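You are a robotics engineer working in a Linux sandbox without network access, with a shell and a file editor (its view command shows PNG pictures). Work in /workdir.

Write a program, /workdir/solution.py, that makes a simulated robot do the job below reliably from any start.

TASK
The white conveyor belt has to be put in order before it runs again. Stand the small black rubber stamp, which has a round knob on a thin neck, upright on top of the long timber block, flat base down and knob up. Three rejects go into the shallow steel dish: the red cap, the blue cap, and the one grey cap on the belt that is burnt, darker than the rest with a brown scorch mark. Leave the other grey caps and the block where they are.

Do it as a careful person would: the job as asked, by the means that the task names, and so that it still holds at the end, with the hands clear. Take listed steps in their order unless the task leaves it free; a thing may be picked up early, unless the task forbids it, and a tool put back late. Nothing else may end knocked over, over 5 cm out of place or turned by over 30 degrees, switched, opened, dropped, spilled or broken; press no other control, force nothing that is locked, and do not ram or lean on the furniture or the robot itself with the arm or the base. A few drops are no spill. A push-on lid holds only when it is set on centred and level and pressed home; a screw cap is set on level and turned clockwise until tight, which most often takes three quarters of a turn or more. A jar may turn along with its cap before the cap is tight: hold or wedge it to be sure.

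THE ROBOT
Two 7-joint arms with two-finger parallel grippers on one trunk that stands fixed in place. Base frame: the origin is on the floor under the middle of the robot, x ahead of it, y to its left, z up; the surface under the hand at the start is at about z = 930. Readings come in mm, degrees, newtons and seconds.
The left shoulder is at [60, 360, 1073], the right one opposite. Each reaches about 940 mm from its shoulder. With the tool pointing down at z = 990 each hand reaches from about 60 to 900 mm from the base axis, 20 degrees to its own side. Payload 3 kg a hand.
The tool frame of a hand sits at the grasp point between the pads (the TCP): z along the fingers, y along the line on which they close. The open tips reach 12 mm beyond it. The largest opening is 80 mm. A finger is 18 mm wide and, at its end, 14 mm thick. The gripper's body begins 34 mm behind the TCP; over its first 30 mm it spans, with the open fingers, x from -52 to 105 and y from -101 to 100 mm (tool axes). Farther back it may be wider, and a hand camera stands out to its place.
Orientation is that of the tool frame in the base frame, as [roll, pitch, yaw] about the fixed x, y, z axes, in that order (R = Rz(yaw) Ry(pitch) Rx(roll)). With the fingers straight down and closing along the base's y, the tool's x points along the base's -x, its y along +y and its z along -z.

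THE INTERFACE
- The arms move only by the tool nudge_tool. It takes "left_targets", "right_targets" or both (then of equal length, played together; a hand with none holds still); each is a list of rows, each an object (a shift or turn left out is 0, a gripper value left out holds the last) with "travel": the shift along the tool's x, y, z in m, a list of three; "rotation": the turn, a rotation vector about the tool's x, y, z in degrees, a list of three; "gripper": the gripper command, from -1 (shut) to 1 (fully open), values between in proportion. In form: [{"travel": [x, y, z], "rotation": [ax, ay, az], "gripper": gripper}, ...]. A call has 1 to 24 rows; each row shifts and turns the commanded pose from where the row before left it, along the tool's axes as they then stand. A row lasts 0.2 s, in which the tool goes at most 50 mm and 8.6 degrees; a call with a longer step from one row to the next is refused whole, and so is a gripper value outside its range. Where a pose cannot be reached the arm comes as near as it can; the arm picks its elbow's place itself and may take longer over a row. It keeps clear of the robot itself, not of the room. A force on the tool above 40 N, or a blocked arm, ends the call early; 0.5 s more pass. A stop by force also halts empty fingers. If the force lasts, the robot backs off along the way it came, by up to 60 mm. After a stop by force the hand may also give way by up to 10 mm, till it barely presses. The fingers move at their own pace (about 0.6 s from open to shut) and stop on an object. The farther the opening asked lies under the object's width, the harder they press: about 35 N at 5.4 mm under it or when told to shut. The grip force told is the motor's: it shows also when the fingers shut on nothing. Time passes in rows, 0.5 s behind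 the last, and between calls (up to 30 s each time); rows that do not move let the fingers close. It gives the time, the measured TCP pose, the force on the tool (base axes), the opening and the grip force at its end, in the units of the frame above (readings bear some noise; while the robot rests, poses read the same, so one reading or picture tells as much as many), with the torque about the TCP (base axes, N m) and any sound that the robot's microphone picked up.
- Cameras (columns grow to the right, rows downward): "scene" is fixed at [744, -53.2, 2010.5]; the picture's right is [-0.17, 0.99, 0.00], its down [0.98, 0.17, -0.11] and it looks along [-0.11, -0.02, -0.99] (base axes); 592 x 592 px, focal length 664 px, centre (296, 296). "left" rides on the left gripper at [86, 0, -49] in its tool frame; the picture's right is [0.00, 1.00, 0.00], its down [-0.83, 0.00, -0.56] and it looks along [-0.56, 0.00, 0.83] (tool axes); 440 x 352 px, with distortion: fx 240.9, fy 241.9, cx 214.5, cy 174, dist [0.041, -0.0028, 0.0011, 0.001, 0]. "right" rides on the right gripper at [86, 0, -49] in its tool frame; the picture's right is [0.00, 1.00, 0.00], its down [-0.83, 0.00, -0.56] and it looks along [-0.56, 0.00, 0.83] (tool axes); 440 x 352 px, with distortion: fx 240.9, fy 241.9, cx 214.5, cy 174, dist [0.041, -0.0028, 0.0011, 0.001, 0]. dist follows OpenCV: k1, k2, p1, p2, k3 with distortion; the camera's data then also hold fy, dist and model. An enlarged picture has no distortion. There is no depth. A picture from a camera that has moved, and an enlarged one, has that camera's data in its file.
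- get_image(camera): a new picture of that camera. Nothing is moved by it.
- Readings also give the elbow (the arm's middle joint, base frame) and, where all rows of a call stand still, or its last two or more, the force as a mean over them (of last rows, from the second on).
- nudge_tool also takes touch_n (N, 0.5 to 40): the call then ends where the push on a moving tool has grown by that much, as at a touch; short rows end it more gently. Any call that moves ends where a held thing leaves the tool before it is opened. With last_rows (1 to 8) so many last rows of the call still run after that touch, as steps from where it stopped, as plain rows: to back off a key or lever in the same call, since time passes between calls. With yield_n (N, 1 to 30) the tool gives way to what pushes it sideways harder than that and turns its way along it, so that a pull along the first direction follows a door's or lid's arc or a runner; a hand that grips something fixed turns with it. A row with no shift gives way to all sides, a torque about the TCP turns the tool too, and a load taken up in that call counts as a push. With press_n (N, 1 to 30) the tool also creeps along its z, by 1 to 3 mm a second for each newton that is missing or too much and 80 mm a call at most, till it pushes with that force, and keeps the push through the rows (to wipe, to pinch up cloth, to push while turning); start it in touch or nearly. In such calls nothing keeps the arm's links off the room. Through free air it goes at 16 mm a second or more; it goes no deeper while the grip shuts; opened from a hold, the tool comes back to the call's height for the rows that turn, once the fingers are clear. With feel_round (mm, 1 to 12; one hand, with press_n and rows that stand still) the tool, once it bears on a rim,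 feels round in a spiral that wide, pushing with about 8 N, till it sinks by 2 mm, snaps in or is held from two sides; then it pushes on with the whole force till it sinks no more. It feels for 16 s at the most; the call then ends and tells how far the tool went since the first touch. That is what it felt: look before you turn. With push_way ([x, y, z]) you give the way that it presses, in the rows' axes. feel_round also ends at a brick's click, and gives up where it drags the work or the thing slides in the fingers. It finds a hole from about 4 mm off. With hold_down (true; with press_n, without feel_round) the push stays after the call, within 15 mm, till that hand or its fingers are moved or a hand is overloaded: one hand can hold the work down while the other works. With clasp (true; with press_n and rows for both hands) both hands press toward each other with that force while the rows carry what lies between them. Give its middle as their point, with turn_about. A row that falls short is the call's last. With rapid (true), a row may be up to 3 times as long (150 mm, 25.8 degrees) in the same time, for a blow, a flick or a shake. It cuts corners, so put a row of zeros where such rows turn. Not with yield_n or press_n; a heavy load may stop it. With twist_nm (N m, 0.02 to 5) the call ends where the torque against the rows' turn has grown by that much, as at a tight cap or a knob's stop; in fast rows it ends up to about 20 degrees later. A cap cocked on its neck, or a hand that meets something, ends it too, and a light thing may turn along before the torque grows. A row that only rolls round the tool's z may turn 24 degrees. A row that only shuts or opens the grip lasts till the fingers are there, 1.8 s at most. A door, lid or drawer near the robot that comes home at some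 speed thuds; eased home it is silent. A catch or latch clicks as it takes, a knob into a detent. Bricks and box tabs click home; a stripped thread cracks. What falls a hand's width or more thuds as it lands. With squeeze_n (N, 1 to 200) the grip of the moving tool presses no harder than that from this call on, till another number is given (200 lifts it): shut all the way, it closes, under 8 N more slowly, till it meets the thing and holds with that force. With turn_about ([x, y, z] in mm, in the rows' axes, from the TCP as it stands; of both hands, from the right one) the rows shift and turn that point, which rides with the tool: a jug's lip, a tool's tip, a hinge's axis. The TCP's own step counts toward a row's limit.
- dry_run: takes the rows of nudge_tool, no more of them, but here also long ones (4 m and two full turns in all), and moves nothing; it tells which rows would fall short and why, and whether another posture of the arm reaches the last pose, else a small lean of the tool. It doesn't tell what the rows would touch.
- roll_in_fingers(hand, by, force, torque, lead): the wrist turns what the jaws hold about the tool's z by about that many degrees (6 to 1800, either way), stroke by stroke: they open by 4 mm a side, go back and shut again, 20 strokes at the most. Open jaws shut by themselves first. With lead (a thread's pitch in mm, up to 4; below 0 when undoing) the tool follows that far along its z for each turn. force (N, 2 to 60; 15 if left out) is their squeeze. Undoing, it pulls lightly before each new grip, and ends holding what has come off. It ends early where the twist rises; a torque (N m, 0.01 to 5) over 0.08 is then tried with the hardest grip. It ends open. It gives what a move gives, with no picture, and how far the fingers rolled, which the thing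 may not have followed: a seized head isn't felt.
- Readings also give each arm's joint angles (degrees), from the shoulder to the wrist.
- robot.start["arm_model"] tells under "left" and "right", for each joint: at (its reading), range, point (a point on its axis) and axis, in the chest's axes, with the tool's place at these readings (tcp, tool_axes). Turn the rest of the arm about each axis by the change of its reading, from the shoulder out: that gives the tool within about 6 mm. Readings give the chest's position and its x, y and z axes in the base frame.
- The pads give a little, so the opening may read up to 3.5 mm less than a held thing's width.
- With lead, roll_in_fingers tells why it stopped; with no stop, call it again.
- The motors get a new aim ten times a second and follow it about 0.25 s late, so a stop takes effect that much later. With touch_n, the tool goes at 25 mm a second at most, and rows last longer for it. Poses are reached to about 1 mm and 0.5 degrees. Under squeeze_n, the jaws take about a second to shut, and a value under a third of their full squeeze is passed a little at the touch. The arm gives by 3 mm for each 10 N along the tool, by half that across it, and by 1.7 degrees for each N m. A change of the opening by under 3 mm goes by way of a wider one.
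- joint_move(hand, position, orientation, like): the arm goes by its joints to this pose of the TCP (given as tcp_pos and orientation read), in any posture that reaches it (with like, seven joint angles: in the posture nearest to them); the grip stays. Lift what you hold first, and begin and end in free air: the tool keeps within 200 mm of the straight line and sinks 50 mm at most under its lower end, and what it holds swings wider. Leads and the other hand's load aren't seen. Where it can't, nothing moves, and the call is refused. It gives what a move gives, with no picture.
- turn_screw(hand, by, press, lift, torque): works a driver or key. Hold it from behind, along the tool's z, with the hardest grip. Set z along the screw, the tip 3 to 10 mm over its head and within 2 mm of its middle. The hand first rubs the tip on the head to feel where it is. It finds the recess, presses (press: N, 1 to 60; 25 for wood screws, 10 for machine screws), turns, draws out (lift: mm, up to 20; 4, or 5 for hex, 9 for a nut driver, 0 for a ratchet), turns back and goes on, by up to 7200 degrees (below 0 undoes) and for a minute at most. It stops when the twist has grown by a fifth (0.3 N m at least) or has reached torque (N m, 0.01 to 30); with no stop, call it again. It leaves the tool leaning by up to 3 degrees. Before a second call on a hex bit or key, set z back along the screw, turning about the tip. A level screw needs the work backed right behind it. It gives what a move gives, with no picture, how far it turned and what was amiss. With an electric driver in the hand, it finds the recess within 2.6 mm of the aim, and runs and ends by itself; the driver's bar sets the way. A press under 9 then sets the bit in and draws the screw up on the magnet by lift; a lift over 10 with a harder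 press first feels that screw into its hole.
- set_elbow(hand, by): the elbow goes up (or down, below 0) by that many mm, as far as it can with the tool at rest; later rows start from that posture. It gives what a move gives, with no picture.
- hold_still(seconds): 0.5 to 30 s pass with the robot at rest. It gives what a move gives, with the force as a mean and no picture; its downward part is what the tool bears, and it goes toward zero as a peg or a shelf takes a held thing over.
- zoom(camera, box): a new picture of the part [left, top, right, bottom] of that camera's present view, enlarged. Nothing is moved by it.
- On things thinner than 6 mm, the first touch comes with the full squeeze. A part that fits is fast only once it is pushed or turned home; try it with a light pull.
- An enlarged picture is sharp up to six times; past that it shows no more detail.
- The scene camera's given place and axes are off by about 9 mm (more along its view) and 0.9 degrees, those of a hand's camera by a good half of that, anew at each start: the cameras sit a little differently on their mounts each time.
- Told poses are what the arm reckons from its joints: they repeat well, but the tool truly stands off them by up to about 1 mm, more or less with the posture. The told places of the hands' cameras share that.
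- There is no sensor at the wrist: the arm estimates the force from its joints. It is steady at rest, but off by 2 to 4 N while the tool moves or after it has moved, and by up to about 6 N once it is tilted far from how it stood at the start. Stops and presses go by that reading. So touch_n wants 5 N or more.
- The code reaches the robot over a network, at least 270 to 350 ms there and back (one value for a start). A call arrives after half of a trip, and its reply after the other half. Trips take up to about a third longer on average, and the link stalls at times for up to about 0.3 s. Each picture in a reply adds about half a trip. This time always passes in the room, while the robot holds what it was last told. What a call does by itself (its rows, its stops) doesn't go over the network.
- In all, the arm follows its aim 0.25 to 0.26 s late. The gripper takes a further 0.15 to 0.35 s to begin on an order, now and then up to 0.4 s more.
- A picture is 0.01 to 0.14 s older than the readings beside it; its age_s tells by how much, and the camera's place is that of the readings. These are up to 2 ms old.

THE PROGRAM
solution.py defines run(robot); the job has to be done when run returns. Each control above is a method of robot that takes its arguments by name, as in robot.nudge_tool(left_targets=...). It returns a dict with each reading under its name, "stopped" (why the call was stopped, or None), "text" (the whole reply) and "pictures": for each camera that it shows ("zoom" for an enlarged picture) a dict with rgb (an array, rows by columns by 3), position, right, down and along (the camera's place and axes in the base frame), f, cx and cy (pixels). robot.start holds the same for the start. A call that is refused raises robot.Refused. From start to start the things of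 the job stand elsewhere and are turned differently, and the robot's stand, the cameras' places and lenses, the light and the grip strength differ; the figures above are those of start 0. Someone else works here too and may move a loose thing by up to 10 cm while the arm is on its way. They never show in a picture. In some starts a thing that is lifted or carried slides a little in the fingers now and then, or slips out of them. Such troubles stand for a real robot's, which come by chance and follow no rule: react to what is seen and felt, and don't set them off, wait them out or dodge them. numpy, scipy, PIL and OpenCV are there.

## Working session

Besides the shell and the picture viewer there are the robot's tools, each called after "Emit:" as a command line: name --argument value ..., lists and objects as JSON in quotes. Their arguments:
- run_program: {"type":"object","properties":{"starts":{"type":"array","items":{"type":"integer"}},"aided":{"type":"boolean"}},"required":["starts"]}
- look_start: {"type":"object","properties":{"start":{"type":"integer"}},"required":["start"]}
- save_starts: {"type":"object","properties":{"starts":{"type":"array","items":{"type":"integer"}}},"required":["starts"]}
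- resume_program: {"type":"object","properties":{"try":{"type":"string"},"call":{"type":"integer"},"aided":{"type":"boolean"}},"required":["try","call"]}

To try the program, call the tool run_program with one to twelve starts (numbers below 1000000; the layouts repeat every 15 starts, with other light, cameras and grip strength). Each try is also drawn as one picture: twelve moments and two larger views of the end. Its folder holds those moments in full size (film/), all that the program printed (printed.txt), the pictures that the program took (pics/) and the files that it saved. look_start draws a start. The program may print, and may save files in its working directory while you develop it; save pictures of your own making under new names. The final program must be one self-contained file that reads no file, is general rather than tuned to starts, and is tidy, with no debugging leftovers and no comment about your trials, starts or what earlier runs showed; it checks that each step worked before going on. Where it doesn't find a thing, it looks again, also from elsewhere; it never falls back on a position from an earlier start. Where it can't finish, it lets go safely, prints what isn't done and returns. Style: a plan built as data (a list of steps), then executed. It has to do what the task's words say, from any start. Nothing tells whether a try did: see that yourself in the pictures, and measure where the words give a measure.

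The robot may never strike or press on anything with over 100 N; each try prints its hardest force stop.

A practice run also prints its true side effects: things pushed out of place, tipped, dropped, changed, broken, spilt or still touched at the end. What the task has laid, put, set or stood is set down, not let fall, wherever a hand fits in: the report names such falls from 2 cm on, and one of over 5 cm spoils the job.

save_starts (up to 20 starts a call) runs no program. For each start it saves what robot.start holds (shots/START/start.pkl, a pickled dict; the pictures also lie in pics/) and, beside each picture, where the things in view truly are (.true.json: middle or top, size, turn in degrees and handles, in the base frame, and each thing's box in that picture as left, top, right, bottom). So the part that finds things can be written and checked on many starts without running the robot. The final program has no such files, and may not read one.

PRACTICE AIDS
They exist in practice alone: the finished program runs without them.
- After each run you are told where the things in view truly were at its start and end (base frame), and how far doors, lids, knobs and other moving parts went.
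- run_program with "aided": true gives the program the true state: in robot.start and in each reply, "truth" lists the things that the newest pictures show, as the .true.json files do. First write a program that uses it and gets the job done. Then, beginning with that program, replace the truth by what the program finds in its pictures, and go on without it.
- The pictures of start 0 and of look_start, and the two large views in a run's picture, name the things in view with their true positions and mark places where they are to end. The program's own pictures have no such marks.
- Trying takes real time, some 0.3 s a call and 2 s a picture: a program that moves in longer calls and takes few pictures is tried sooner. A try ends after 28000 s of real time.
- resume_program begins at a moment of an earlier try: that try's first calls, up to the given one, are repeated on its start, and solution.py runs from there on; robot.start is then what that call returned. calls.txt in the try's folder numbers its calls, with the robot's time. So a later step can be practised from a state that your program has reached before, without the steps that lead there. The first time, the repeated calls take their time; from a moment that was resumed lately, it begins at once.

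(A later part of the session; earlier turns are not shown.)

```bash
cd /workdir/dev; ls -la; wc -l p*.py; cat build.py; ls /workdir/runs | tail -30
```

```text
total 212
drwxr-xr-x 3 agent agent  4096 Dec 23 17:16 .
drwxr-xr-x 7 agent agent  4096 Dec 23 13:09 ..
drwxr-xr-x 2 agent agent  4096 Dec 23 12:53 __pycache__
-rw-r--r-- 1 agent agent   323 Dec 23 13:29 build.py
-rw-r--r-- 1 agent agent   358 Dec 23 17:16 ed.py
-rw-r--r-- 1 agent agent  3712 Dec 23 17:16 hook.py
-rw-r--r-- 1 agent agent   508 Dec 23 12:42 mont.py
-rw-r--r-- 1 agent agent  7749 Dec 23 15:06 old_p6.txt
-rw-r--r-- 1 agent agent 16724 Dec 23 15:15 old_p7.txt
-rw-r--r-- 1 agent agent 10206 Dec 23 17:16 p1_geometry.py
-rw-r--r-- 1 agent agent  5280 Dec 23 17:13 p2_world.py
-rw-r--r-- 1 agent agent 20750 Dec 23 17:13 p3_vision.py
-rw-r--r-- 1 agent agent  5645 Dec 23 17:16 p4_rig.py
-rw-r--r-- 1 agent agent 13417 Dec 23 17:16 p5_plan.py
-rw-r--r-- 1 agent agent  9226 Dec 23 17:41 p6_rake.py
-rw-r--r-- 1 agent agent 20380 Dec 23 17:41 p7_job.py
-rw-r--r-- 1 agent agent  1848 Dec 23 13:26 ptest.py
-rwxr-xr-x 1 agent agent    66 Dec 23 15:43 py
-rw-r--r-- 1 agent agent  3025 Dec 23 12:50 rake_study.py
-rw-r--r-- 1 agent agent  1336 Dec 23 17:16 replay.py
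-rw-r--r-- 1 agent agent  1128 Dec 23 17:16 resume.py
-rw-r--r-- 1 agent agent  3057 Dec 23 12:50 rs2.py
-rw-r--r-- 1 agent agent  2328 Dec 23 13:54 rs3.py
-rw-r--r-- 1 agent agent  2490 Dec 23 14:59 rs4.py
-rw-r--r-- 1 agent agent  2249 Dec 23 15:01 rs5.py
-rw-r--r-- 1 agent agent  1625 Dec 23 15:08 rt2.py
-rw-r--r-- 1 agent agent  1192 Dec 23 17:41 rtest.py
-rw-r--r-- 1 agent agent  1085 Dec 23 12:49 study.py
-rw-r--r-- 1 agent agent   788 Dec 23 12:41 util.py
-rw-r--r-- 1 agent agent  3488 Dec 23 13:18 vtest.py
  232 p1_geometry.py
  126 p2_world.py
  361 p3_vision.py
  131 p4_rig.py
  243 p5_plan.py
  164 p6_rake.py
  452 p7_job.py
   32 ptest.py
 1741 total
import re,sys,glob
parts=sorted(glob.glob('/workdir/dev/p[0-9]_*.py'))
text=''.join(re.sub(r'^from p\d_\w+ import \*\n','',open(p).read()) for p in parts)
if len(sys.argv)>1: text+='\n\n'+open(sys.argv[1]).read()
open('/workdir/solution.py','w').write(text); compile(text,'s','exec'); print(len(text.splitlines()),'lines')
012_start5
013_start1
013_start10
013_start11
013_start12
013_start13
013_start2
013_start4
013_start5
013_start6
013_start7
013_start8
013_start9
014_start1
015_start2
016_start2
017_start2
018_start8
019_start30
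019_start31
019_start32
019_start33
019_start34
019_start35
019_start36
019_start37
019_start38
019_start40
019_start43
019_start44
```

```bash
cd /workdir/dev; cat p1_geometry.py p2_world.py
```

```text
"""Tidy the conveyor: stand the stamp on the block and put the three reject caps into the dish.

Lengths are in mm and poses are 4x4 matrices in the base frame, unless a name says otherwise.
"""
import warnings
from contextlib import suppress
from dataclasses import dataclass, replace
from itertools import chain, islice, product

import cv2
import numpy as np
from scipy.optimize import least_squares
from scipy.spatial.transform import Rotation

HANDS = ("left", "right")
X, Y, Z = np.eye(3)

BELT_Z = 930.0
GUARD_HEIGHT, RAIL_HEIGHT = 135.0, 30.0
BLOCK_SIZE = np.array([280.0, 70.0, 90.0])
BLOCK_TOP = BELT_Z + BLOCK_SIZE[2]
CAP_RADIUS, CAP_MOUTH, CAP_HEIGHT = 19.5, 10.5, 23.0
DISH_RADIUS, DISH_HEIGHT, DISH_FLARE = 74.0, 42.0, 17.0
DISH_PROFILE = ((0.0, 45.0), (11.0, 66.0), (26.0, 70.0), (42.0, 75.0))
DISH_FLOOR_RADIUS, DISH_FLOOR = 63.5, BELT_Z + 15.0
STAMP_BASE = np.array([62.0, 30.0, 20.0])
STAMP_PROFILE = ((20.0, 8.5), (36.0, 7.0), (58.0, 15.0), (70.5, 14.7), (78.0, 9.0))
KNOB_HEIGHT, KNOB_RADIUS = 63.0, 15.0
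FULL_OPENING = 80.0


# ---------------------------------------------------------------- geometry

def unit(v):
    v = np.asarray(v, float)
    return v / np.linalg.norm(v, axis=-1, keepdims=True)


def shift(v):
    v = np.asarray(v, float)
    pose = np.tile(np.eye(4), v.shape[:-1] + (1, 1))
    pose[..., :3, 3] = v
    return pose


def turn(axis, degrees):
    vector = np.radians(np.asarray(degrees, float))[..., None] * unit(axis)
    pose = np.tile(np.eye(4), vector.shape[:-1] + (1, 1))
    matrices = Rotation.from_rotvec(vector.reshape(-1, 3)).as_matrix()
    pose[..., :3, :3] = matrices.reshape(vector.shape[:-1] + (3, 3))
    return pose


def apply(pose, points):
    """Points (n, 3) carried by one pose or by a stack of poses."""
    return points @ np.swapaxes(pose[..., :3, :3], -1, -2) + pose[..., None, :3, 3]


def rotation_vector(matrix):
    return Rotation.from_matrix(matrix[..., :3, :3]).as_rotvec(degrees=True)


def bearing(v):
    return np.degrees(np.arctan2(v[..., 1], v[..., 0]))


def gap(a, b):
    """Distance and angle between two poses."""
    return np.linalg.norm(a[:3, 3] - b[:3, 3]), np.linalg.norm(rotation_vector(a[:3, :3].T @ b[:3, :3]))


def twist(pose):
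    """A pose's turn about the vertical, once it has toppled back to level by the shortest way."""
    return np.degrees(np.arctan2(pose[1, 0] - pose[0, 1], pose[0, 0] + pose[1, 1]))


def between(a, b, step_mm, step_degrees):
    """Poses on the straight way from a (left out) to b."""
    distance, angle = gap(a, b)
    count = max(1, int(np.ceil(max(distance / step_mm, angle / step_degrees))))
    share = np.arange(1, count + 1)[:, None] / count
    poses = shift(a[:3, 3] + share * (b[:3, 3] - a[:3, 3]))
    spin = rotation_vector(a[:3, :3].T @ b[:3, :3])
    poses[:, :3, :3] = a[:3, :3] @ Rotation.from_rotvec(share * spin, degrees=True).as_matrix()
    return poses


def grid(*values):
    """All combinations of the values, one array for each."""
    return [a.ravel() for a in np.meshgrid(*[np.asarray(v, float) for v in values], indexing="ij")]


def corners(low, high):
    return np.array(list(product(*zip(low, high))), float)


def box_skin(low, high, step):
    """Points spread over the faces of a box."""
    axes = [np.linspace(a, b, int(np.ceil((b - a) / step)) + 1) for a, b in zip(low, high)]
    points = np.column_stack(grid(*axes))
    return points[(np.isclose(points, low) | np.isclose(points, high)).any(axis=1)]


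def ring(radius, z, count=24):
    angle = np.arange(count) * 2 * np.pi / count
    return np.column_stack([radius * np.cos(angle), radius * np.sin(angle), np.full(count, z)])


def balls(points, radius=0.0):
    points = np.asarray(points, float)
    return np.column_stack([points, np.broadcast_to(radius, len(points))])


def carry(pose, spheres):
    """Spheres (n, 4) carried by one pose or by a stack of poses."""
    centres = apply(pose, spheres[:, :3])
    return np.concatenate([centres, np.broadcast_to(spheres[:, 3:], centres.shape[:-1] + (1,))], axis=-1)


def box_distance(points, low, high):
    over = np.maximum(np.asarray(low) - points, points - np.asarray(high))
    return np.linalg.norm(np.maximum(over, 0), axis=-1) + np.minimum(over.max(axis=-1), 0)


# ---------------------------------------------------------------- the robot's body

DOWN = turn(X, 180)
HAND_BOXES = (((-14, -96, -104), (14, 96, -40), 6.0),
              ((-50, -15, -78), (-20, 15, -45), 2.0),
              ((30, -3, -95), (70, 3, -78), 4.0),
              ((-22, -85, -142), (22, 92, -118), 8.0))
HAND_BALLS = np.vstack([balls(box_skin(low, high, 15), radius) for low, high, radius in HAND_BOXES]
                       + [balls([[94, -4, -66], [94, 4, -66]], 19.0), balls(ring(38, -116, 12), 7.0),
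                          balls([[0, 0, z] for z in (-150, -180, -210, -230)], 46.0)])
WRIST_BALL = balls([[0, 0, -210]], 110.0)


def finger_boxes(opening):
    half = opening / 2
    boxes = [((-9, half, -8), (9, half + 14, 12)), ((-10, half + 7, -21), (10, half + 21, -8)),
             ((-10, half + 12, -34), (10, half + 26, -21))]
    return boxes + [((x0, -y1, z0), (x1, -y0, z1)) for (x0, y0, z0), (x1, y1, z1) in boxes]


def finger_balls(opening):
    return balls(np.vstack([box_skin(low, high, 10) for low, high in finger_boxes(opening)]))


class Arm:
    """Kinematics of one arm, from the model that the robot tells."""

    def __init__(self, hand, start):
        model = start["arm_model"][hand]
        chest = shift(start["chest position"])
        chest[:3, :3] = np.array(start["chest axes"]).T
        self.side = 1.0 if hand == "left" else -1.0
        self.home = np.array(model["at"])
        self.low, self.high = np.array(model["range"]).T
        self.points = apply(chest, np.array(model["point"]))
        self.axes = unit(np.array(model["axis"]) @ chest[:3, :3].T)
        tool = shift(model["tcp"])
        tool[:3, :3] = Rotation.from_matrix(np.array(model["tool_axes"]).T).as_matrix()
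        self.tool = chest @ tool
        self.shoulder, wrist = self.points[1], self.points[5]
        self.span = np.linalg.norm(self.points[3] - self.shoulder) + np.linalg.norm(wrist - self.points[3])
        seen_from_tool = apply(np.linalg.inv(self.tool), wrist[None])[0]
        self.wrist_aside, self.wrist_behind = np.hypot(*seen_from_tool[:2]), -seen_from_tool[2]

    def forward(self, joints):
        """Tool poses, and the joints' points and axes, for a stack of joint angles."""
        frame = np.tile(np.eye(4), (len(joints), 1, 1))
        points, axes = [], []
        for point, axis, angle in zip(self.points, self.axes, (joints - self.home).T):
            points.append(frame[:, :3, :3] @ point + frame[:, :3, 3])
            axes.append(frame[:, :3, :3] @ axis)
            step = turn(axis, angle)
            step[:, :3, 3] = point - step[:, :3, :3] @ point
            frame = frame @ step
        return frame @ self.tool, np.stack(points, 1), np.stack(axes, 1)

    def slack(self, poses):
        """How much farther the arm could stretch than these tool poses ask."""
        to_wrist = poses[..., :3, 3] - self.wrist_behind * poses[..., :3, 2] - self.shoulder
        along = (to_wrist * poses[..., :3, 2]).sum(-1)
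        aside = np.sqrt(np.maximum((to_wrist ** 2).sum(-1) - along ** 2, 0))
        return self.span - np.hypot(along, aside - self.wrist_aside)

    def seed(self, poses):
        """An elbow-up posture that faces each pose, with the last joint turned its way."""
        away = poses[:, :3, 3] - self.shoulder
        joints = np.tile([0.0, 25, 0, 85, 0, 65, 0], (len(poses), 1))
        joints[:, 0] = bearing(away) * np.sign(self.axes[0, 2])
        tools, _, axes = self.forward(joints)
        wanted = poses[:, :3, 0] + np.cross(np.cross(poses[:, :3, 2], tools[:, :3, 2]), poses[:, :3, 0])
        spin = np.degrees(np.arctan2((np.cross(tools[:, :3, 0], wanted) * axes[:, 6]).sum(1),
                                     (tools[:, :3, 0] * wanted).sum(1)))
        middle = (self.low[6] + self.high[6]) / 2
        joints[:, 6] = (spin - middle + 180) % 360 - 180 + middle
        return joints

    def solve(self, poses, joints=None, rounds=60):
        """Joint angles for a stack of poses, and which of them are reached."""
        joints = self.seed(poses) if joints is None else np.array(np.broadcast_to(joints, (len(poses), 7)))
        lever = 200.0
        for _ in range(rounds):
            tools, points, axes = self.forward(joints)
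            spin = rotation_vector(poses[:, :3, :3] @ np.swapaxes(tools[:, :3, :3], 1, 2))
            error = np.hstack([poses[:, :3, 3] - tools[:, :3, 3], lever * np.radians(spin)])
            size = np.linalg.norm(error, axis=1)
            if size.max(initial=0) < 0.05:
                break
            rows = np.concatenate([np.cross(axes, tools[:, None, :3, 3] - points), lever * axes], axis=2)
            damping = (4.0 + 12.0 * size)[:, None, None] * np.eye(6)
            step = rows @ np.linalg.solve(np.swapaxes(rows, 1, 2) @ rows + damping, error[..., None])
            joints = np.clip(joints + np.clip(np.degrees(step[..., 0]), -20, 20), self.low + 2, self.high - 2)
        return joints, size < 0.5

    def freedom(self, joints):
        """Degrees left before the first joint meets its stop."""
        return np.minimum(joints - self.low, self.high - joints).min(axis=-1)

    def link_balls(self, joints):
        """Spheres that cover the arm from the shoulder to the wrist."""
        _, points, axes = self.forward(joints)
        shoulder, upper, elbow, wrist = points[:, 1], points[:, 2], points[:, 3], points[:, 5]
        along = axes[:, 4] * np.sign(((wrist - elbow) * axes[:, 4]).sum(1, keepdims=True))
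        parts = [(shoulder + (upper - shoulder) * share, 66) for share in (0.0, 0.25, 0.5, 0.75, 1.0)]
        parts += [(elbow + axes[:, 3] * aside, 66) for aside in (-45, 45)]
        parts += [(wrist - along * back, 60) for back in (260, 320, 380)]
        parts += [(wrist - along * back + axes[:, 5] * aside, 64)
                  for back in (0, 65, 130, 195) for aside in (-60, 0, 60)]
        return np.stack([balls(centres, radius) for centres, radius in parts], axis=1)
from p1_geometry import *


# ---------------------------------------------------------------- the things on the belt

def bevelled(low, high, bevel):
    return np.vstack([corners(np.add(low, bevel * (1 - axis)), np.subtract(high, bevel * (1 - axis)))
                      for axis in np.eye(3)])


BLOCK_BOX = (BLOCK_SIZE * [-0.5, -0.5, 0], BLOCK_SIZE * [0.5, 0.5, 1])
BASE_BOX = (STAMP_BASE * [-0.5, -0.5, 0], STAMP_BASE * [0.5, 0.5, 1])
STAMP_RINGS = [ring(radius, z, 16) for z, radius in STAMP_PROFILE]

# Each shape is a list of convex parts, given by their corner points.
SHAPES = {
    "block": [bevelled(*BLOCK_BOX, 1.5)],
    "stamp": [bevelled(BASE_BOX[0] + 4 * Z, BASE_BOX[1], 2.0), corners((-29, -13, 0), (29, 13, 4)),
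              np.vstack(STAMP_RINGS[:2]), np.vstack(STAMP_RINGS[1:])],
    "cap": [np.vstack([ring(19.1, -5.0), ring(19.1, -3.0)]), np.vstack([ring(14.5, -3.0), ring(13.0, 11.0)])],
    "dish": [np.vstack([ring(radius, z, int(0.6 * radius)) for z, radius in DISH_PROFILE])],
}

# The ways in which a shape can rest on a level surface.
RESTS = {
    "block": {"flat": np.eye(4)},
    "stamp": {"lying": shift([0, 27, 15]) @ turn(X, 90),
              "standing": np.eye(4),
              "propped": shift([-33, 0, 31]) @ turn(Y, 106)},
    "cap": {"flat": shift(11.3 * Z)},
    "dish": {"flat": np.eye(4)},
}


def stamp_distance(points):
    heights, radii = np.array(STAMP_PROFILE).T
    aside = np.hypot(points[..., 0], points[..., 1]) - np.interp(points[..., 2], heights, radii)
    section = np.stack([aside, points[..., 2]], axis=-1)
    return np.minimum(box_distance(points, *BASE_BOX), box_distance(section, (-99, heights[0]), (0, heights[-1])))


def cap_distance(points):
    section = np.stack([np.hypot(points[..., 0], points[..., 1]), points[..., 2]], axis=-1)
    return np.minimum(box_distance(section, (-99, -12), (CAP_RADIUS, 0)), box_distance(section, (-99, 0), (15, 13)))


def dish_distance(points):
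    section = np.stack([np.hypot(points[..., 0], points[..., 1]) - DISH_FLOOR_RADIUS, points[..., 2]], axis=-1)
    wall = np.array([DISH_RADIUS - DISH_FLOOR_RADIUS, DISH_HEIGHT])
    share = np.clip(section @ wall / (wall @ wall), 0, 1)
    return np.linalg.norm(section - share[..., None] * wall, axis=-1) - 2


DISTANCES = {"block": lambda points: box_distance(points, *BLOCK_BOX), "stamp": stamp_distance,
             "cap": cap_distance, "dish": dish_distance}
SPREAD = {"block": (145.0, 90.0), "stamp": (85.0, 80.0), "cap": (20.0, 15.0), "dish": (76.0, 42.0)}
HEEDED = 60.0
REJECTS = ("red cap", "blue cap", "burnt cap")


def shape_of(name):
    return name.split()[-1]


@dataclass
class Thing:
    shape: str
    pose: np.ndarray
    rest: str = "flat"
    floor: float = BELT_Z
    quality: float = 0.0
    outline: np.ndarray = None

    @property
    def place(self):
        return self.pose[:3, 3]

    def distance(self, points):
        return DISTANCES[self.shape]((points - self.place) @ self.pose[:3, :3])


def apart(a, b):
    return np.linalg.norm(a.place - b.place)


class World:
    """What is known of the belt and of the things on it."""

    def __init__(self):
        self.things = {}
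        self.greys = []
        self.dish_home = None
        self.low, self.high = np.array([300.0, -900.0]), np.array([1400.0, 600.0])

    def on_belt(self, place, margin=0.0):
        return np.all((place[..., :2] > self.low + margin) & (place[..., :2] < self.high - margin), axis=-1)

    def in_dish(self, place):
        dish = self.things.get("dish")
        return dish is not None and np.linalg.norm((place - dish.place)[:2]) < DISH_FLOOR_RADIUS

    def hidden(self, points, eyes, margin=2.0):
        """Whether the block stands between each point and its eye."""
        points, eyes = np.broadcast_arrays(points, eyes)
        if "block" not in self.things:
            return np.zeros(len(points), bool)
        way = points[:, None] + unit(eyes - points)[:, None] * np.arange(4 * margin, 300, 5)[:, None]
        return self.things["block"].distance(way).min(axis=1) < margin

    def clearance(self, spheres, skip=(), floor_slack=0.0, guard=GUARD_HEIGHT):
        """The least gap between each set of spheres (..., n, 4) and all that stands about.

        Whatever lies beyond the belt's edges counts as a guard of the given height. The gap to the
        belt itself is told as floor_slack wider than it is.
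        """
        x, y, z, radii = spheres.reshape(-1, 4).T
        inside = np.min([x - self.low[0], self.high[0] - x, y - self.low[1], self.high[1] - y], axis=0)
        least = np.minimum(z - BELT_Z + floor_slack, np.maximum(inside, z - BELT_Z - guard)) - radii
        for thing in [thing for name, thing in self.things.items() if name not in skip] + self.greys:
            (width, height), place = SPREAD[thing.shape], thing.place
            near = np.flatnonzero(np.abs(y - place[1]) - radii < width + HEEDED)
            beyond = np.maximum(np.abs(x[near] - place[0]) - width, z[near] - place[2] - height)
            near = near[beyond - radii[near] < HEEDED]
            gaps = thing.distance(np.column_stack([x[near], y[near], z[near]])) - radii[near]
            least[near] = np.minimum(least[near], gaps)
        return least.reshape(spheres.shape[:-1]).min(axis=-1)
```

```bash
cd /workdir/dev; cat p3_vision.py p4_rig.py
```

```text
from p2_world import *


# ---------------------------------------------------------------- seeing

MOUNT_DOUBT = {"scene": np.array([9, 9, 14, 0.9, 0.9, 0.9]), "left": np.array([5, 5, 5, 0.5, 0.5, 0.5]),
               "right": np.array([5, 5, 5, 0.5, 0.5, 0.5])}
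LEAST_GREY = 0.45
LEAST_QUALITY = {"block": 0.4, "stamp": 0.71, "cap": 0.5}
DARKNESSES = {"stamp": (1.0, 0.7, 0.48), "grey cap": (1.0, 0.8)}
BLOB_AREAS = {"block": (4000, 90000), "stamp": (900, 9000), "cap": (450, 3600)}


def sample(image, pixels):
    pixels = pixels.astype(np.float32)
    return cv2.remap(image, pixels[..., 0], pixels[..., 1], cv2.INTER_LINEAR)


def grown(mask, pixels):
    size = 2 * max(1, int(round(pixels))) + 1
    return cv2.dilate(mask.astype(np.uint8), cv2.getStructuringElement(cv2.MORPH_ELLIPSE, (size, size))) > 0


def summit(score):
    """The row and column of a map's highest point, finer than its grid."""
    patch = np.pad(score, 3)
    row, column = np.unravel_index(score.argmax(), score.shape)
    weight = np.maximum(patch[row:row + 7, column:column + 7] - 0.9 * score.max(), 0) + 1e-9
    return [row, column] + np.array([weight.sum(axis=1), weight.sum(axis=0)]) @ np.arange(-3, 4) / weight.sum()


def hull_distance(corner_points, points):
    """Signed distance of plane points from the convex hull of the corner points."""
    hull = corner_points[cv2.convexHull(corner_points.astype(np.float32), returnPoints=False)[:, 0]]
    edges = np.roll(hull, -1, axis=0) - hull
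    normals = np.column_stack([edges[:, 1], -edges[:, 0]]) / (np.linalg.norm(edges, axis=1, keepdims=True) + 1e-12)
    return (points @ normals.T - (hull * normals).sum(1)).max(axis=1)


class View:
    """One picture, free of distortion and balanced to the belt's white, with its camera."""

    def __init__(self, camera, picture, mount, robot_balls, finger_parts):
        self.camera = camera
        self.robot_balls, self.finger_parts = robot_balls, finger_parts
        self.told = shift(picture["position"])
        axes = np.column_stack([picture["right"], picture["down"], picture["along"]])
        self.told[:3, :3] = Rotation.from_matrix(axes).as_matrix()
        self.focal = np.array([picture["f"], picture.get("fy", picture["f"])], float)
        self.centre = np.array([picture["cx"], picture["cy"]]) - 0.5
        self.rgb = np.asarray(picture["rgb"], np.float32)
        self.framed = np.ones(self.rgb.shape[:2], np.float32)
        if picture.get("dist") is not None:
            lens = np.array([[self.focal[0], 0, self.centre[0]], [0, self.focal[1], self.centre[1]], [0, 0, 1]])
            self.rgb, self.framed = (cv2.undistort(image, lens, np.array(picture["dist"], float))
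                                     for image in (self.rgb, self.framed))
        self.framed[[0, -1]] = self.framed[:, [0, -1]] = 0
        self.set_mount(mount)
        self.mask_robot()
        self.balance()

    def set_mount(self, mount):
        error = shift(mount[:3])
        error[:3, :3] = Rotation.from_rotvec(mount[3:], degrees=True).as_matrix()
        self.pose = self.told @ error
        self.eye = self.pose[:3, 3]

    def local(self, points):
        return (points - self.eye) @ self.pose[:3, :3]

    def project(self, points):
        local = self.local(points)
        return local[..., :2] / np.maximum(local[..., 2:], 5.0) * self.focal + self.centre

    def scale(self, point):
        """Pixels for each mm at this point."""
        return self.focal[0] / max(self.local(point)[2], 20.0)

    def ground(self, pixels, z):
        """Where the pixels' rays meet the level z."""
        flat = (np.asarray(pixels, float) - self.centre) / self.focal
        rays = np.concatenate([flat, np.ones(flat.shape[:-1] + (1,))], axis=-1) @ self.pose[:3, :3].T
        return self.eye + rays * (z - self.eye[2]) / np.minimum(rays[..., 2:], -1e-3)

    def paint(self, parts):
        mask = np.zeros(self.framed.shape, np.uint8)
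        for part in parts:
            pixels = np.clip(self.project(part), -5000, 5000)
            cv2.fillConvexPoly(mask, cv2.convexHull(np.round(pixels * 8).astype(np.int32)), 1, shift=3)
        return mask > 0

    def silhouette(self, thing):
        return self.paint([apply(thing.pose, part) for part in SHAPES[thing.shape]])

    def mask_robot(self):
        covered = (self.paint(self.finger_parts) | (self.framed < 0.99)).astype(np.uint8)
        local = self.local(self.robot_balls[:, :3])
        ahead = local[:, 2] > self.robot_balls[:, 3] + 40
        radii = (self.robot_balls[ahead, 3] + 10) * self.focal[0] / local[ahead, 2]
        for pixel, radius in zip(self.project(self.robot_balls[ahead, :3]), radii):
            if np.abs(pixel).max() < 20000:
                cv2.circle(covered, (int(pixel[0]), int(pixel[1])), int(radius), 1, -1)
        self.free = covered == 0

    def balance(self):
        rows, columns = np.nonzero(self.free[::3, ::3])
        pixels = np.column_stack([columns, rows]) * 3
        places = self.ground(pixels, BELT_Z)
        ahead = (np.abs(places[:, 0] - 820) < 330) & (np.abs(places[:, 1] + 80) < 480)
        colours = self.rgb[::3, ::3][rows, columns]
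        colours = colours[ahead] if ahead.sum() > 300 else colours
        pale = colours[colours.min(axis=1) >= np.percentile(colours.min(axis=1), 60)] if len(colours) else [[255] * 3]
        self.colour = cv2.GaussianBlur(self.rgb, (0, 0), 0.6) / np.maximum(np.median(pale, axis=0), 20).astype(np.float32)

    def cue(self, name, darkness=1.0):
        """The pixels that may belong to a kind of thing, and a map that rises across its edge."""
        red, green, blue = np.moveaxis(self.colour, 2, 0)
        light, chroma = self.colour.mean(axis=2), np.ptp(self.colour, axis=2)
        reddish = (red - np.maximum(green, blue)) / (red + 0.15)
        if name == "red cap":
            return reddish > 0.33, red - green
        if name == "blue cap":
            return (blue - red) / (blue + 0.15) > 0.3, blue - red
        if name == "block":
            warm = (red - blue) / (red + blue + 0.1)
            return (warm > 0.15) & (warm < 0.6) & (reddish < 0.3), red - blue
        if name == "stamp":
            return (self.colour.max(axis=2) < 0.36 * darkness) & (chroma < 0.1), -self.colour.max(axis=2)
        return (light < 0.6 * darkness) & (chroma < 0.16), -light

    def sees(self, points, world=None):
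        """Which of the points lie in plain view; given the world, those behind its block do not."""
        free = (sample(self.free.astype(np.float32), self.project(points)[None])[0] > 0.99) & (self.local(points)[:, 2] > 20)
        return free if world is None else free & ~world.hidden(points, self.eye)

    def blobs(self, name, z, last):
        """Patches of the right colour, and of the right size at the level z.

        A dark thing may merge with its shadow, so it is cut out at several shades, and round its last known place.
        """
        masks = [self.cue(name, darkness)[0] for darkness in DARKNESSES.get(name, [1.0])]
        if last and name in DARKNESSES and self.sees(last.place[None])[0]:
            masks += [mask & grown(self.silhouette(last), 3 * self.scale(last.place)) for mask in masks[:2]]
        least, most = BLOB_AREAS[shape_of(name)]
        for mask in masks:
            mask = cv2.morphologyEx((mask & self.free).astype(np.uint8), cv2.MORPH_CLOSE, np.ones((3, 3), np.uint8))
            for contour in cv2.findContours(mask, cv2.RETR_EXTERNAL, cv2.CHAIN_APPROX_NONE)[0]:
                if len(contour) < 14:
                    continue
                blob = cv2.drawContours(np.zeros_like(mask), [contour], 0, 1, -1) > 0
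                middle = np.argwhere(blob).mean(axis=0)[::-1]
                place = self.ground(middle, z)
                if least < blob.sum() * unit(self.local(place))[2] / self.scale(place) ** 2 < most:
                    yield blob, middle

    def crossings(self, mask, steps, z, cover):
        """Short lines of pixels that run outward across a mask's border, without those where something covers it."""
        contour = np.vstack(cv2.findContours(mask.astype(np.uint8), cv2.RETR_EXTERNAL, cv2.CHAIN_APPROX_NONE)[0])
        contour = contour[np.linspace(0, len(contour) - 1, min(len(contour), 120)).astype(int)].astype(float)
        soft = cv2.GaussianBlur(mask.astype(np.float32), (0, 0), 1.5)
        outward = -np.dstack([sample(cv2.Sobel(soft, -1, *way), contour) for way in ((1, 0), (0, 1))])
        lines = contour + steps[:, None] * outward / (np.linalg.norm(outward, axis=2, keepdims=True) + 1e-6)
        return lines[self.sees(self.ground(lines[:, -1], z), cover)]

    def outline(self, name, lines):
        """The rays of the points at which lines of pixels leave a thing."""
        fall = np.maximum(-np.diff(sample(self.cue(name)[1], lines), axis=1), 0)[..., None] ** 3 + 1e-12
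        edge = (fall * (lines[:, 1:] + lines[:, :-1]) / 2).sum(axis=1) / fall.sum(axis=1)
        return (edge - self.centre) / self.focal

    def misfit(self, shape, pose, outline):
        """How far the edge points lie outside the shape's silhouette, in mm."""
        parts = [self.local(apply(pose, part)) for part in SHAPES[shape]]
        flat = [part[:, :2] / np.maximum(part[:, 2:], 5.0) for part in parts]
        return np.min([hull_distance(part, outline) for part in flat], axis=0) * parts[0][:, 2].mean()

    def fit(self, shape, outline, pose_of, guesses, rounds=25):
        """The pose, among those that pose_of makes from numbers, whose silhouette suits the outline."""
        def errors(numbers):
            return self.misfit(shape, pose_of(numbers), outline)

        guesses = sorted(guesses, key=lambda numbers: np.abs(errors(numbers)).mean())[:3]
        rough = [least_squares(errors, guess, loss="soft_l1", f_scale=3, max_nfev=rounds) for guess in guesses]
        best = min(rough, key=lambda result: result.cost)
        return pose_of(least_squares(errors, best.x, loss="cauchy", max_nfev=rounds).x)

    def rate(self, name, thing, blob, cover):
        """How well a fitted thing explains a blob, from 0 to 1."""
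        points, scale = apply(thing.pose, np.vstack(SHAPES[thing.shape])), self.scale(thing.place)
        model, margin = self.silhouette(thing), max(2 * scale, 2.0)
        if not (model & blob).any():
            return 0.0
        lines = self.crossings(model, np.array([-margin, margin + 1]), points[:, 2].mean(), cover)
        if len(lines) < 12:
            return 0.0
        crisp = (np.diff(sample(self.cue(name)[1], lines), axis=1) < -0.07).mean()
        snug = (np.abs(self.misfit(thing.shape, thing.pose, thing.outline)) < max(1.5, 0.8 / scale)).mean()
        filled = (model & self.free & grown(blob, margin)).sum() / (model & self.free).sum()
        spilt = (blob & ~grown(model, margin)).sum() / blob.sum()
        shown = self.sees(points, cover).mean()
        return float(filled * (1 - spilt) * (0.3 + 0.7 * crisp) * (0.5 + 0.5 * snug) * min(1.0, 0.15 + shown))

    def find(self, name, world):
        """All things of this kind that the picture shows on the belt, the likeliest first."""
        shape, block = shape_of(name), world.things.get("block")
        cover = None if name == "block" or block is None else world
        tall = {"block": 60.0, "stamp": 18.0, "cap": 11.0}[shape]
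        turns = {"block": np.arange(0, 180, 20), "stamp": np.arange(0, 360, 20), "cap": [0]}[shape]
        found = []
        for blob, middle in self.blobs(name, BELT_Z + tall, world.things.get(name)):
            levels = [BELT_Z]
            if cover and block.distance(self.ground(middle, BLOCK_TOP + tall)) < 50:
                levels.append(BLOCK_TOP)
            if shape == "cap" and world.in_dish(self.ground(middle, DISH_FLOOR + tall)):
                levels = [DISH_FLOOR]
            for level, (rest, resting) in product(levels, RESTS[shape].items()):
                place = self.ground(middle, level + tall + 12 * (rest == "standing"))
                lines = self.crossings(blob, np.linspace(-2.0, 3.5, 12), level + tall, cover)
                if len(lines) < 12 or not world.on_belt(place, -20) or unit(self.eye - place)[2] < 0.25:
                    continue
                outline = self.outline(name, lines)
                pose = self.fit(shape, outline, lambda v: shift([v[0], v[1], level]) @ turn(Z, sum(v[2:])) @ resting,
                                [np.r_[place[:2], angle][:2 if shape == "cap" else 3] for angle in turns])
                thing = Thing(shape, pose, rest, level, outline=outline)
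                foot = apply(pose @ np.linalg.inv(resting), Z[None])[0]
                if not cover or (block.distance(foot) < 3) == (level == BLOCK_TOP):
                    thing.quality = self.rate(name, thing, blob, cover)
                    found.append(thing)
        distinct = []
        for thing in sorted(found, key=lambda thing: -thing.quality):
            if thing.quality > LEAST_QUALITY[shape] and all(apart(thing, other) > 25 for other in distinct):
                distinct.append(thing)
        return distinct

    def from_above(self, image, low, high, z, step):
        """The image as if seen from straight above at the level z; rows run along x, columns along y."""
        xs, ys = np.arange(low[0], high[0], step), np.arange(low[1], high[1], step)
        points = np.column_stack(grid(xs, ys, [z])).reshape(len(xs), len(ys), 3)
        pixels = self.project(points)
        seen = (sample(self.free.astype(np.float32), pixels) > 0.99) & (self.local(points)[..., 2] > 20)
        return sample(image, pixels), seen

    def circle_scores(self, light, low, high, z, radius, step):
        """For each centre, how much of a circle at the level z is darker inside than outside, from -1 to 1."""
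        light, seen = self.from_above(light, low, high, z, step)
        light = cv2.GaussianBlur(light, (0, 0), 0.8)
        slope = cv2.Sobel(light, -1, 0, 1) + 1j * cv2.Sobel(light, -1, 1, 0)
        edges = slope / np.sqrt(np.abs(slope) ** 2 + 0.25 ** 2) * ~grown(~seen, 2)
        offsets = np.arange(-45, 46) * step
        spot = offsets[:, None] + 1j * offsets[None] + 1e-9
        circle = np.exp(-0.5 * ((np.abs(spot) - radius) / (0.75 * step)) ** 2)
        kernel = circle / circle.sum() * spot / np.abs(spot)
        return sum(cv2.filter2D(part(edges).astype(np.float32), -1, part(kernel).astype(np.float32))
                   for part in (np.real, np.imag))

    def find_dish(self, world, step=2.0):
        """The dish, known by the dark wall between the circles of its rim and its floor; its turn cannot be seen."""
        light, low = self.colour.mean(axis=2), world.low - 60
        score = (self.circle_scores(light, low, world.high, BELT_Z + DISH_HEIGHT - 1, DISH_RADIUS, step)
                 - self.circle_scores(light, low, world.high, DISH_FLOOR, DISH_FLOOR_RADIUS, step)) / 2
        yaw = twist(world.things["dish"].pose) if "dish" in world.things else 0.0
        dish = Thing("dish", shift([*(low + step * summit(score)), BELT_Z]) @ turn(Z, yaw), quality=float(score.max()))
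        return [dish] if dish.quality > 0.25 and world.on_belt(dish.place, 30) else []

    def find_grey_in_dish(self, world):
        """A grey cap on the dish's shiny floor, known by the dark circles of its flange and its mouth."""
        light, middle = np.log(self.colour.mean(axis=2) + 0.05), world.things["dish"].place[:2]
        low, high = middle - 75, middle + 74.5
        score = (self.circle_scores(light, low, high, DISH_FLOOR + 6, CAP_RADIUS, 1.0)
                 + self.circle_scores(light, low, high, DISH_FLOOR + CAP_HEIGHT - 1, CAP_MOUTH, 1.0)) / 2
        coloured = (self.cue("red cap")[0] | self.cue("blue cap")[0]).astype(np.float32)
        score[cv2.blur(self.from_above(coloured, low, high, DISH_FLOOR + 12, 1.0)[0], (25, 25)) > 0.4] = 0
        score[np.hypot(*np.mgrid[-75:75, -75:75]) > DISH_FLOOR_RADIUS - 12] = 0
        cap = Thing("cap", shift([*(low + summit(score)), DISH_FLOOR]) @ RESTS["cap"]["flat"], floor=DISH_FLOOR,
                    quality=float(score.max()))
        return [cap] if cap.quality > LEAST_GREY else []

    def belies(self, block):
        """Whether the picture shows that the block no longer stands in this place."""
        scale = self.scale(block.place)
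        model, wood = self.silhouette(block), self.cue("block")[0]
        bare = model & ~grown(wood, 5 * scale)
        strayed = wood & grown(model, 60 * scale) & ~grown(model, 5 * scale)
        return ((bare | strayed) & self.free).sum() / scale ** 2 > 600

    def shade(self, cap):
        return self.colour[self.silhouette(cap)].mean()

    def scorch(self, cap):
        """The brown area on a cap, in square mm."""
        red, green, blue = np.moveaxis(self.colour, 2, 0)
        brown = (red - green > 0.035 + 0.12 * red) & (red - blue > 0.05 + 0.2 * red) & (red < 0.6) & (green > 0.4 * red)
        return (brown & self.silhouette(cap) & self.free).sum() / self.scale(cap.place) ** 2


def calibrate(sightings, things, mounts):
    """Fit the cameras' mounts and the things' places to all sightings at once."""
    names, cameras = sorted(things), sorted(mounts)
    doubt = np.concatenate([MOUNT_DOUBT[camera] for camera in cameras] + [[60.0, 60.0, 20.0]] * len(names))
    first = 6 * len(cameras)

    def unpack(numbers):
        values = numbers * doubt
        moves = values[first:].reshape(-1, 3)
        poses = {name: shift(things[name].place + [dx, dy, 0]) @ turn(Z, angle)
                 @ shift(-things[name].place) @ things[name].pose for name, (dx, dy, angle) in zip(names, moves)}
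        return dict(zip(cameras, values[:first].reshape(-1, 6))), poses

    def errors(numbers, softness):
        fitted, poses = unpack(numbers)
        parts = [numbers]
        for view, name, thing in sightings:
            view.set_mount(fitted[view.camera])
            off = view.misfit(thing.shape, poses[name], thing.outline)
            weight = np.sqrt((24 if name == "block" else 8) / len(off))
            parts.append(weight * np.sign(off) * softness * np.sqrt(np.log1p((off / softness) ** 2)))
        return np.concatenate(parts)

    numbers = np.r_[np.concatenate([mounts[camera] for camera in cameras]), np.zeros(len(doubt) - first)] / doubt
    for softness in (12.0, 3.0, 1.0):
        numbers = least_squares(errors, numbers, args=(softness,), max_nfev=8).x
    errors(numbers, 1.0)
    return unpack(numbers)


def belt_edges(views, world, step=3.0):
    """The belt's extent: walking out from the things, where the plain white ends."""
    low, high = np.array([200.0, -1000.0]), np.array([1500.0, 800.0])
    things = list(world.things.values()) + world.greys
    white = seen = 0.0
    for view in views:
        plain = (view.colour.mean(axis=2) > 0.62) & (np.ptp(view.colour, axis=2) < 0.12)
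        bare = ~grown(np.any([view.silhouette(thing) for thing in things], axis=0), 6)
        maps, visible = view.from_above(np.dstack([plain & bare, bare]).astype(np.float32), low, high, BELT_Z, step)
        white, seen = white + maps[..., 0] * visible, seen + maps[..., 1] * visible
    start = ((np.mean([thing.place[:2] for thing in things], axis=0) - low) / step).astype(int)
    edges = np.empty((2, 2))
    for axis, half in ((0, 160), (1, 90)):
        band = np.arange(max(start[1 - axis] - half, 0), min(start[1 - axis] + half, seen.shape[1 - axis]))
        count = seen.take(band, 1 - axis).sum(axis=1 - axis)
        share = white.take(band, 1 - axis).sum(axis=1 - axis) / np.maximum(count, 1)
        ends = np.flatnonzero((share < 0.25) & (count > 25))
        before, after = ends[ends < start[axis]], ends[ends > start[axis]]
        edges[:, axis] = before.max(initial=0), after.min(initial=len(share))
    return low + step * edges[0], low + step * edges[1]


def grey_caps(views, world):
    """The grey caps on the belt that two pictures agree on or one shows well, the darkest first."""
    found = [(cap, view) for view in views for cap in view.find("grey cap", world)
             if world.on_belt(cap.place, 25) and cap.floor == BELT_Z
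             and all(thing.distance(cap.place[None])[0] > 12 for thing in world.things.values())]
    found.sort(key=lambda pair: pair[0].quality * unit(pair[0].place - pair[1].eye)[2])
    caps = []
    while found:
        alike = [np.linalg.norm(cap.place - found[0][0].place) < 25 for cap, _ in found]
        group = [pair for pair, same in zip(found, alike) if same]
        found = [pair for pair, same in zip(found, alike) if not same]
        if sum(cap.quality for cap, _ in group) > 0.85:
            caps.append((np.median([view.shade(cap) for cap, view in group]), group[0][0]))
    return [cap for _, cap in sorted(caps, key=lambda pair: pair[0])]
from p3_vision import *


# ---------------------------------------------------------------- the robot's controls

FREE_PACE, CARRY_PACE, SLOW_PACE, FINE_PACE = (45.0, 8.0), (28.0, 6.0), (5.0, 4.0), (1.5, 2.0)
ROWS_A_CALL = 24
LOAD_BALL = balls([[0, 0, 10]], 60.0)


class Mishap(Exception):
    """Something went otherwise than planned, so that it is time to look and plan again."""
    weight = 1


class DeadEnd(Mishap):
    """Looking or planning has come to nothing."""
    weight = 4


class Hindrance(Mishap):
    """A hand could not get to a pose."""
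    weight = 2

    def __init__(self, hand, pose, reason):
        super().__init__(f"the {hand} hand cannot go on: {reason}")
        self.hand, self.pose = hand, pose


class Rig:
    """The robot's controls, in terms of poses."""

    def __init__(self, robot):
        self.robot, self.reading = robot, robot.start
        self.arms = {hand: Arm(hand, robot.start) for hand in HANDS}
        self.mounts = {camera: np.zeros(6) for camera in MOUNT_DOUBT}
        self.frames = {camera: np.shape(picture["rgb"])[1::-1] for camera, picture in robot.start["pictures"].items()}

    def pose(self, hand):
        pose = shift(self.reading[hand + "_tcp_pos"])
        pose[:3, :3] = Rotation.from_euler("xyz", self.reading[hand + "_orientation"], degrees=True).as_matrix()
        return pose

    def joints(self, hand):
        return np.array(self.reading[hand + "_joint angles"])

    def opening(self, hand):
        return self.reading[hand + "_width"]

    def rows(self, hand, poses):
        chain = np.concatenate([self.pose(hand)[None], poses])
        return [{"travel": (step[:3, 3] / 1000).tolist(), "rotation": rotation_vector(step).tolist()}
                for step in np.linalg.inv(chain[:-1]) @ chain[1:]]

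    def nudge(self, hand, rows, **options):
        self.reading = self.robot.nudge_tool(**{hand + "_targets": rows}, **options)
        return self.reading["stopped"]

    def reaches(self, hand, poses):
        """Whether the arm can go straight from pose to pose."""
        try:
            return "fall short" not in self.robot.dry_run(**{hand + "_targets": self.rows(hand, poses)})["text"]
        except self.robot.Refused:
            return False

    def feel(self, hand, goal, pace, **options):
        """Go straight toward the goal, and tell what stopped the hand, if anything did."""
        rows = self.rows(hand, between(self.pose(hand), goal, *pace))
        for first in range(0, len(rows), ROWS_A_CALL):
            if self.nudge(hand, rows[first:first + ROWS_A_CALL], **options):
                break
        return self.reading["stopped"]

    def check_stop(self, hand, goal):
        stopped = self.reading["stopped"]
        if stopped and "left the tool" in stopped:
            raise Mishap(f"the {hand} hand has lost what it held")
        if stopped:
            raise Hindrance(hand, goal, stopped)

    def glide(self, hand, goal, pace=FREE_PACE, **options):
        """Go straight to the goal."""
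        if max(gap(self.pose(hand), goal)) < 2:
            return
        self.feel(hand, goal, pace, **options)
        self.check_stop(hand, goal)
        distance, angle = gap(self.pose(hand), goal)
        if distance > 12 or angle > 6:
            raise Hindrance(hand, goal, "its aim is out of reach")

    def swing(self, hand, goal, joints):
        """Go by the joints, through free air, to the goal in the given posture, or else to a place just short of it."""
        with warnings.catch_warnings():
            warnings.simplefilter("ignore")
            angles = Rotation.from_matrix(goal[:3, :3]).as_euler("xyz", degrees=True)
        inward = unit((self.arms[hand].shoulder - goal[:3, 3]) * [1, 1, 0])
        for short in (0, 10, 25, 45, 70):
            with suppress(self.robot.Refused):
                self.reading = self.robot.joint_move(hand=hand, position=(goal[:3, 3] + short * inward).tolist(),
                                                     orientation=angles.tolist(), like=joints.tolist())
                self.check_stop(hand, goal)
                return True
        return False

    def grip(self, hand, opening, **options):
        """Send the fingers to an opening, and tell where they end."""
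        self.nudge(hand, [{"gripper": 2 * opening / FULL_OPENING - 1}, {}, {}], **options)
        return self.opening(hand)

    def look(self, camera, box=None):
        if box is None:
            picture = self.robot.get_image(camera=camera)["pictures"][camera]
        else:
            picture = self.robot.zoom(camera=camera, box=box)["pictures"]["zoom"]
        spheres, fingers = [], []
        for hand in HANDS:
            pose, opening = self.pose(hand), self.opening(hand)
            if hand == camera:
                fingers = [apply(pose, corners(np.subtract(low, 4), np.add(high, 4)))
                           for low, high in finger_boxes(opening)]
            else:
                spheres += [self.arms[hand].link_balls(self.joints(hand)[None])[0],
                            carry(pose, np.vstack([HAND_BALLS, finger_balls(opening), LOAD_BALL]))]
        return View(camera, picture, self.mounts[camera], np.vstack(spheres), fingers)

    def enlarge(self, view, place, field):
        """An enlarged picture, field mm high, of a place that the camera's present view shows."""
        frame = np.array(self.frames[view.camera])
        size = frame * np.clip(field * view.scale(place) / frame[1], 1 / 6, 1)
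        corner = np.clip(view.project(place) - size / 2, 0, frame - size)
        return self.look(view.camera, np.r_[corner, corner + size].astype(int).tolist())
```

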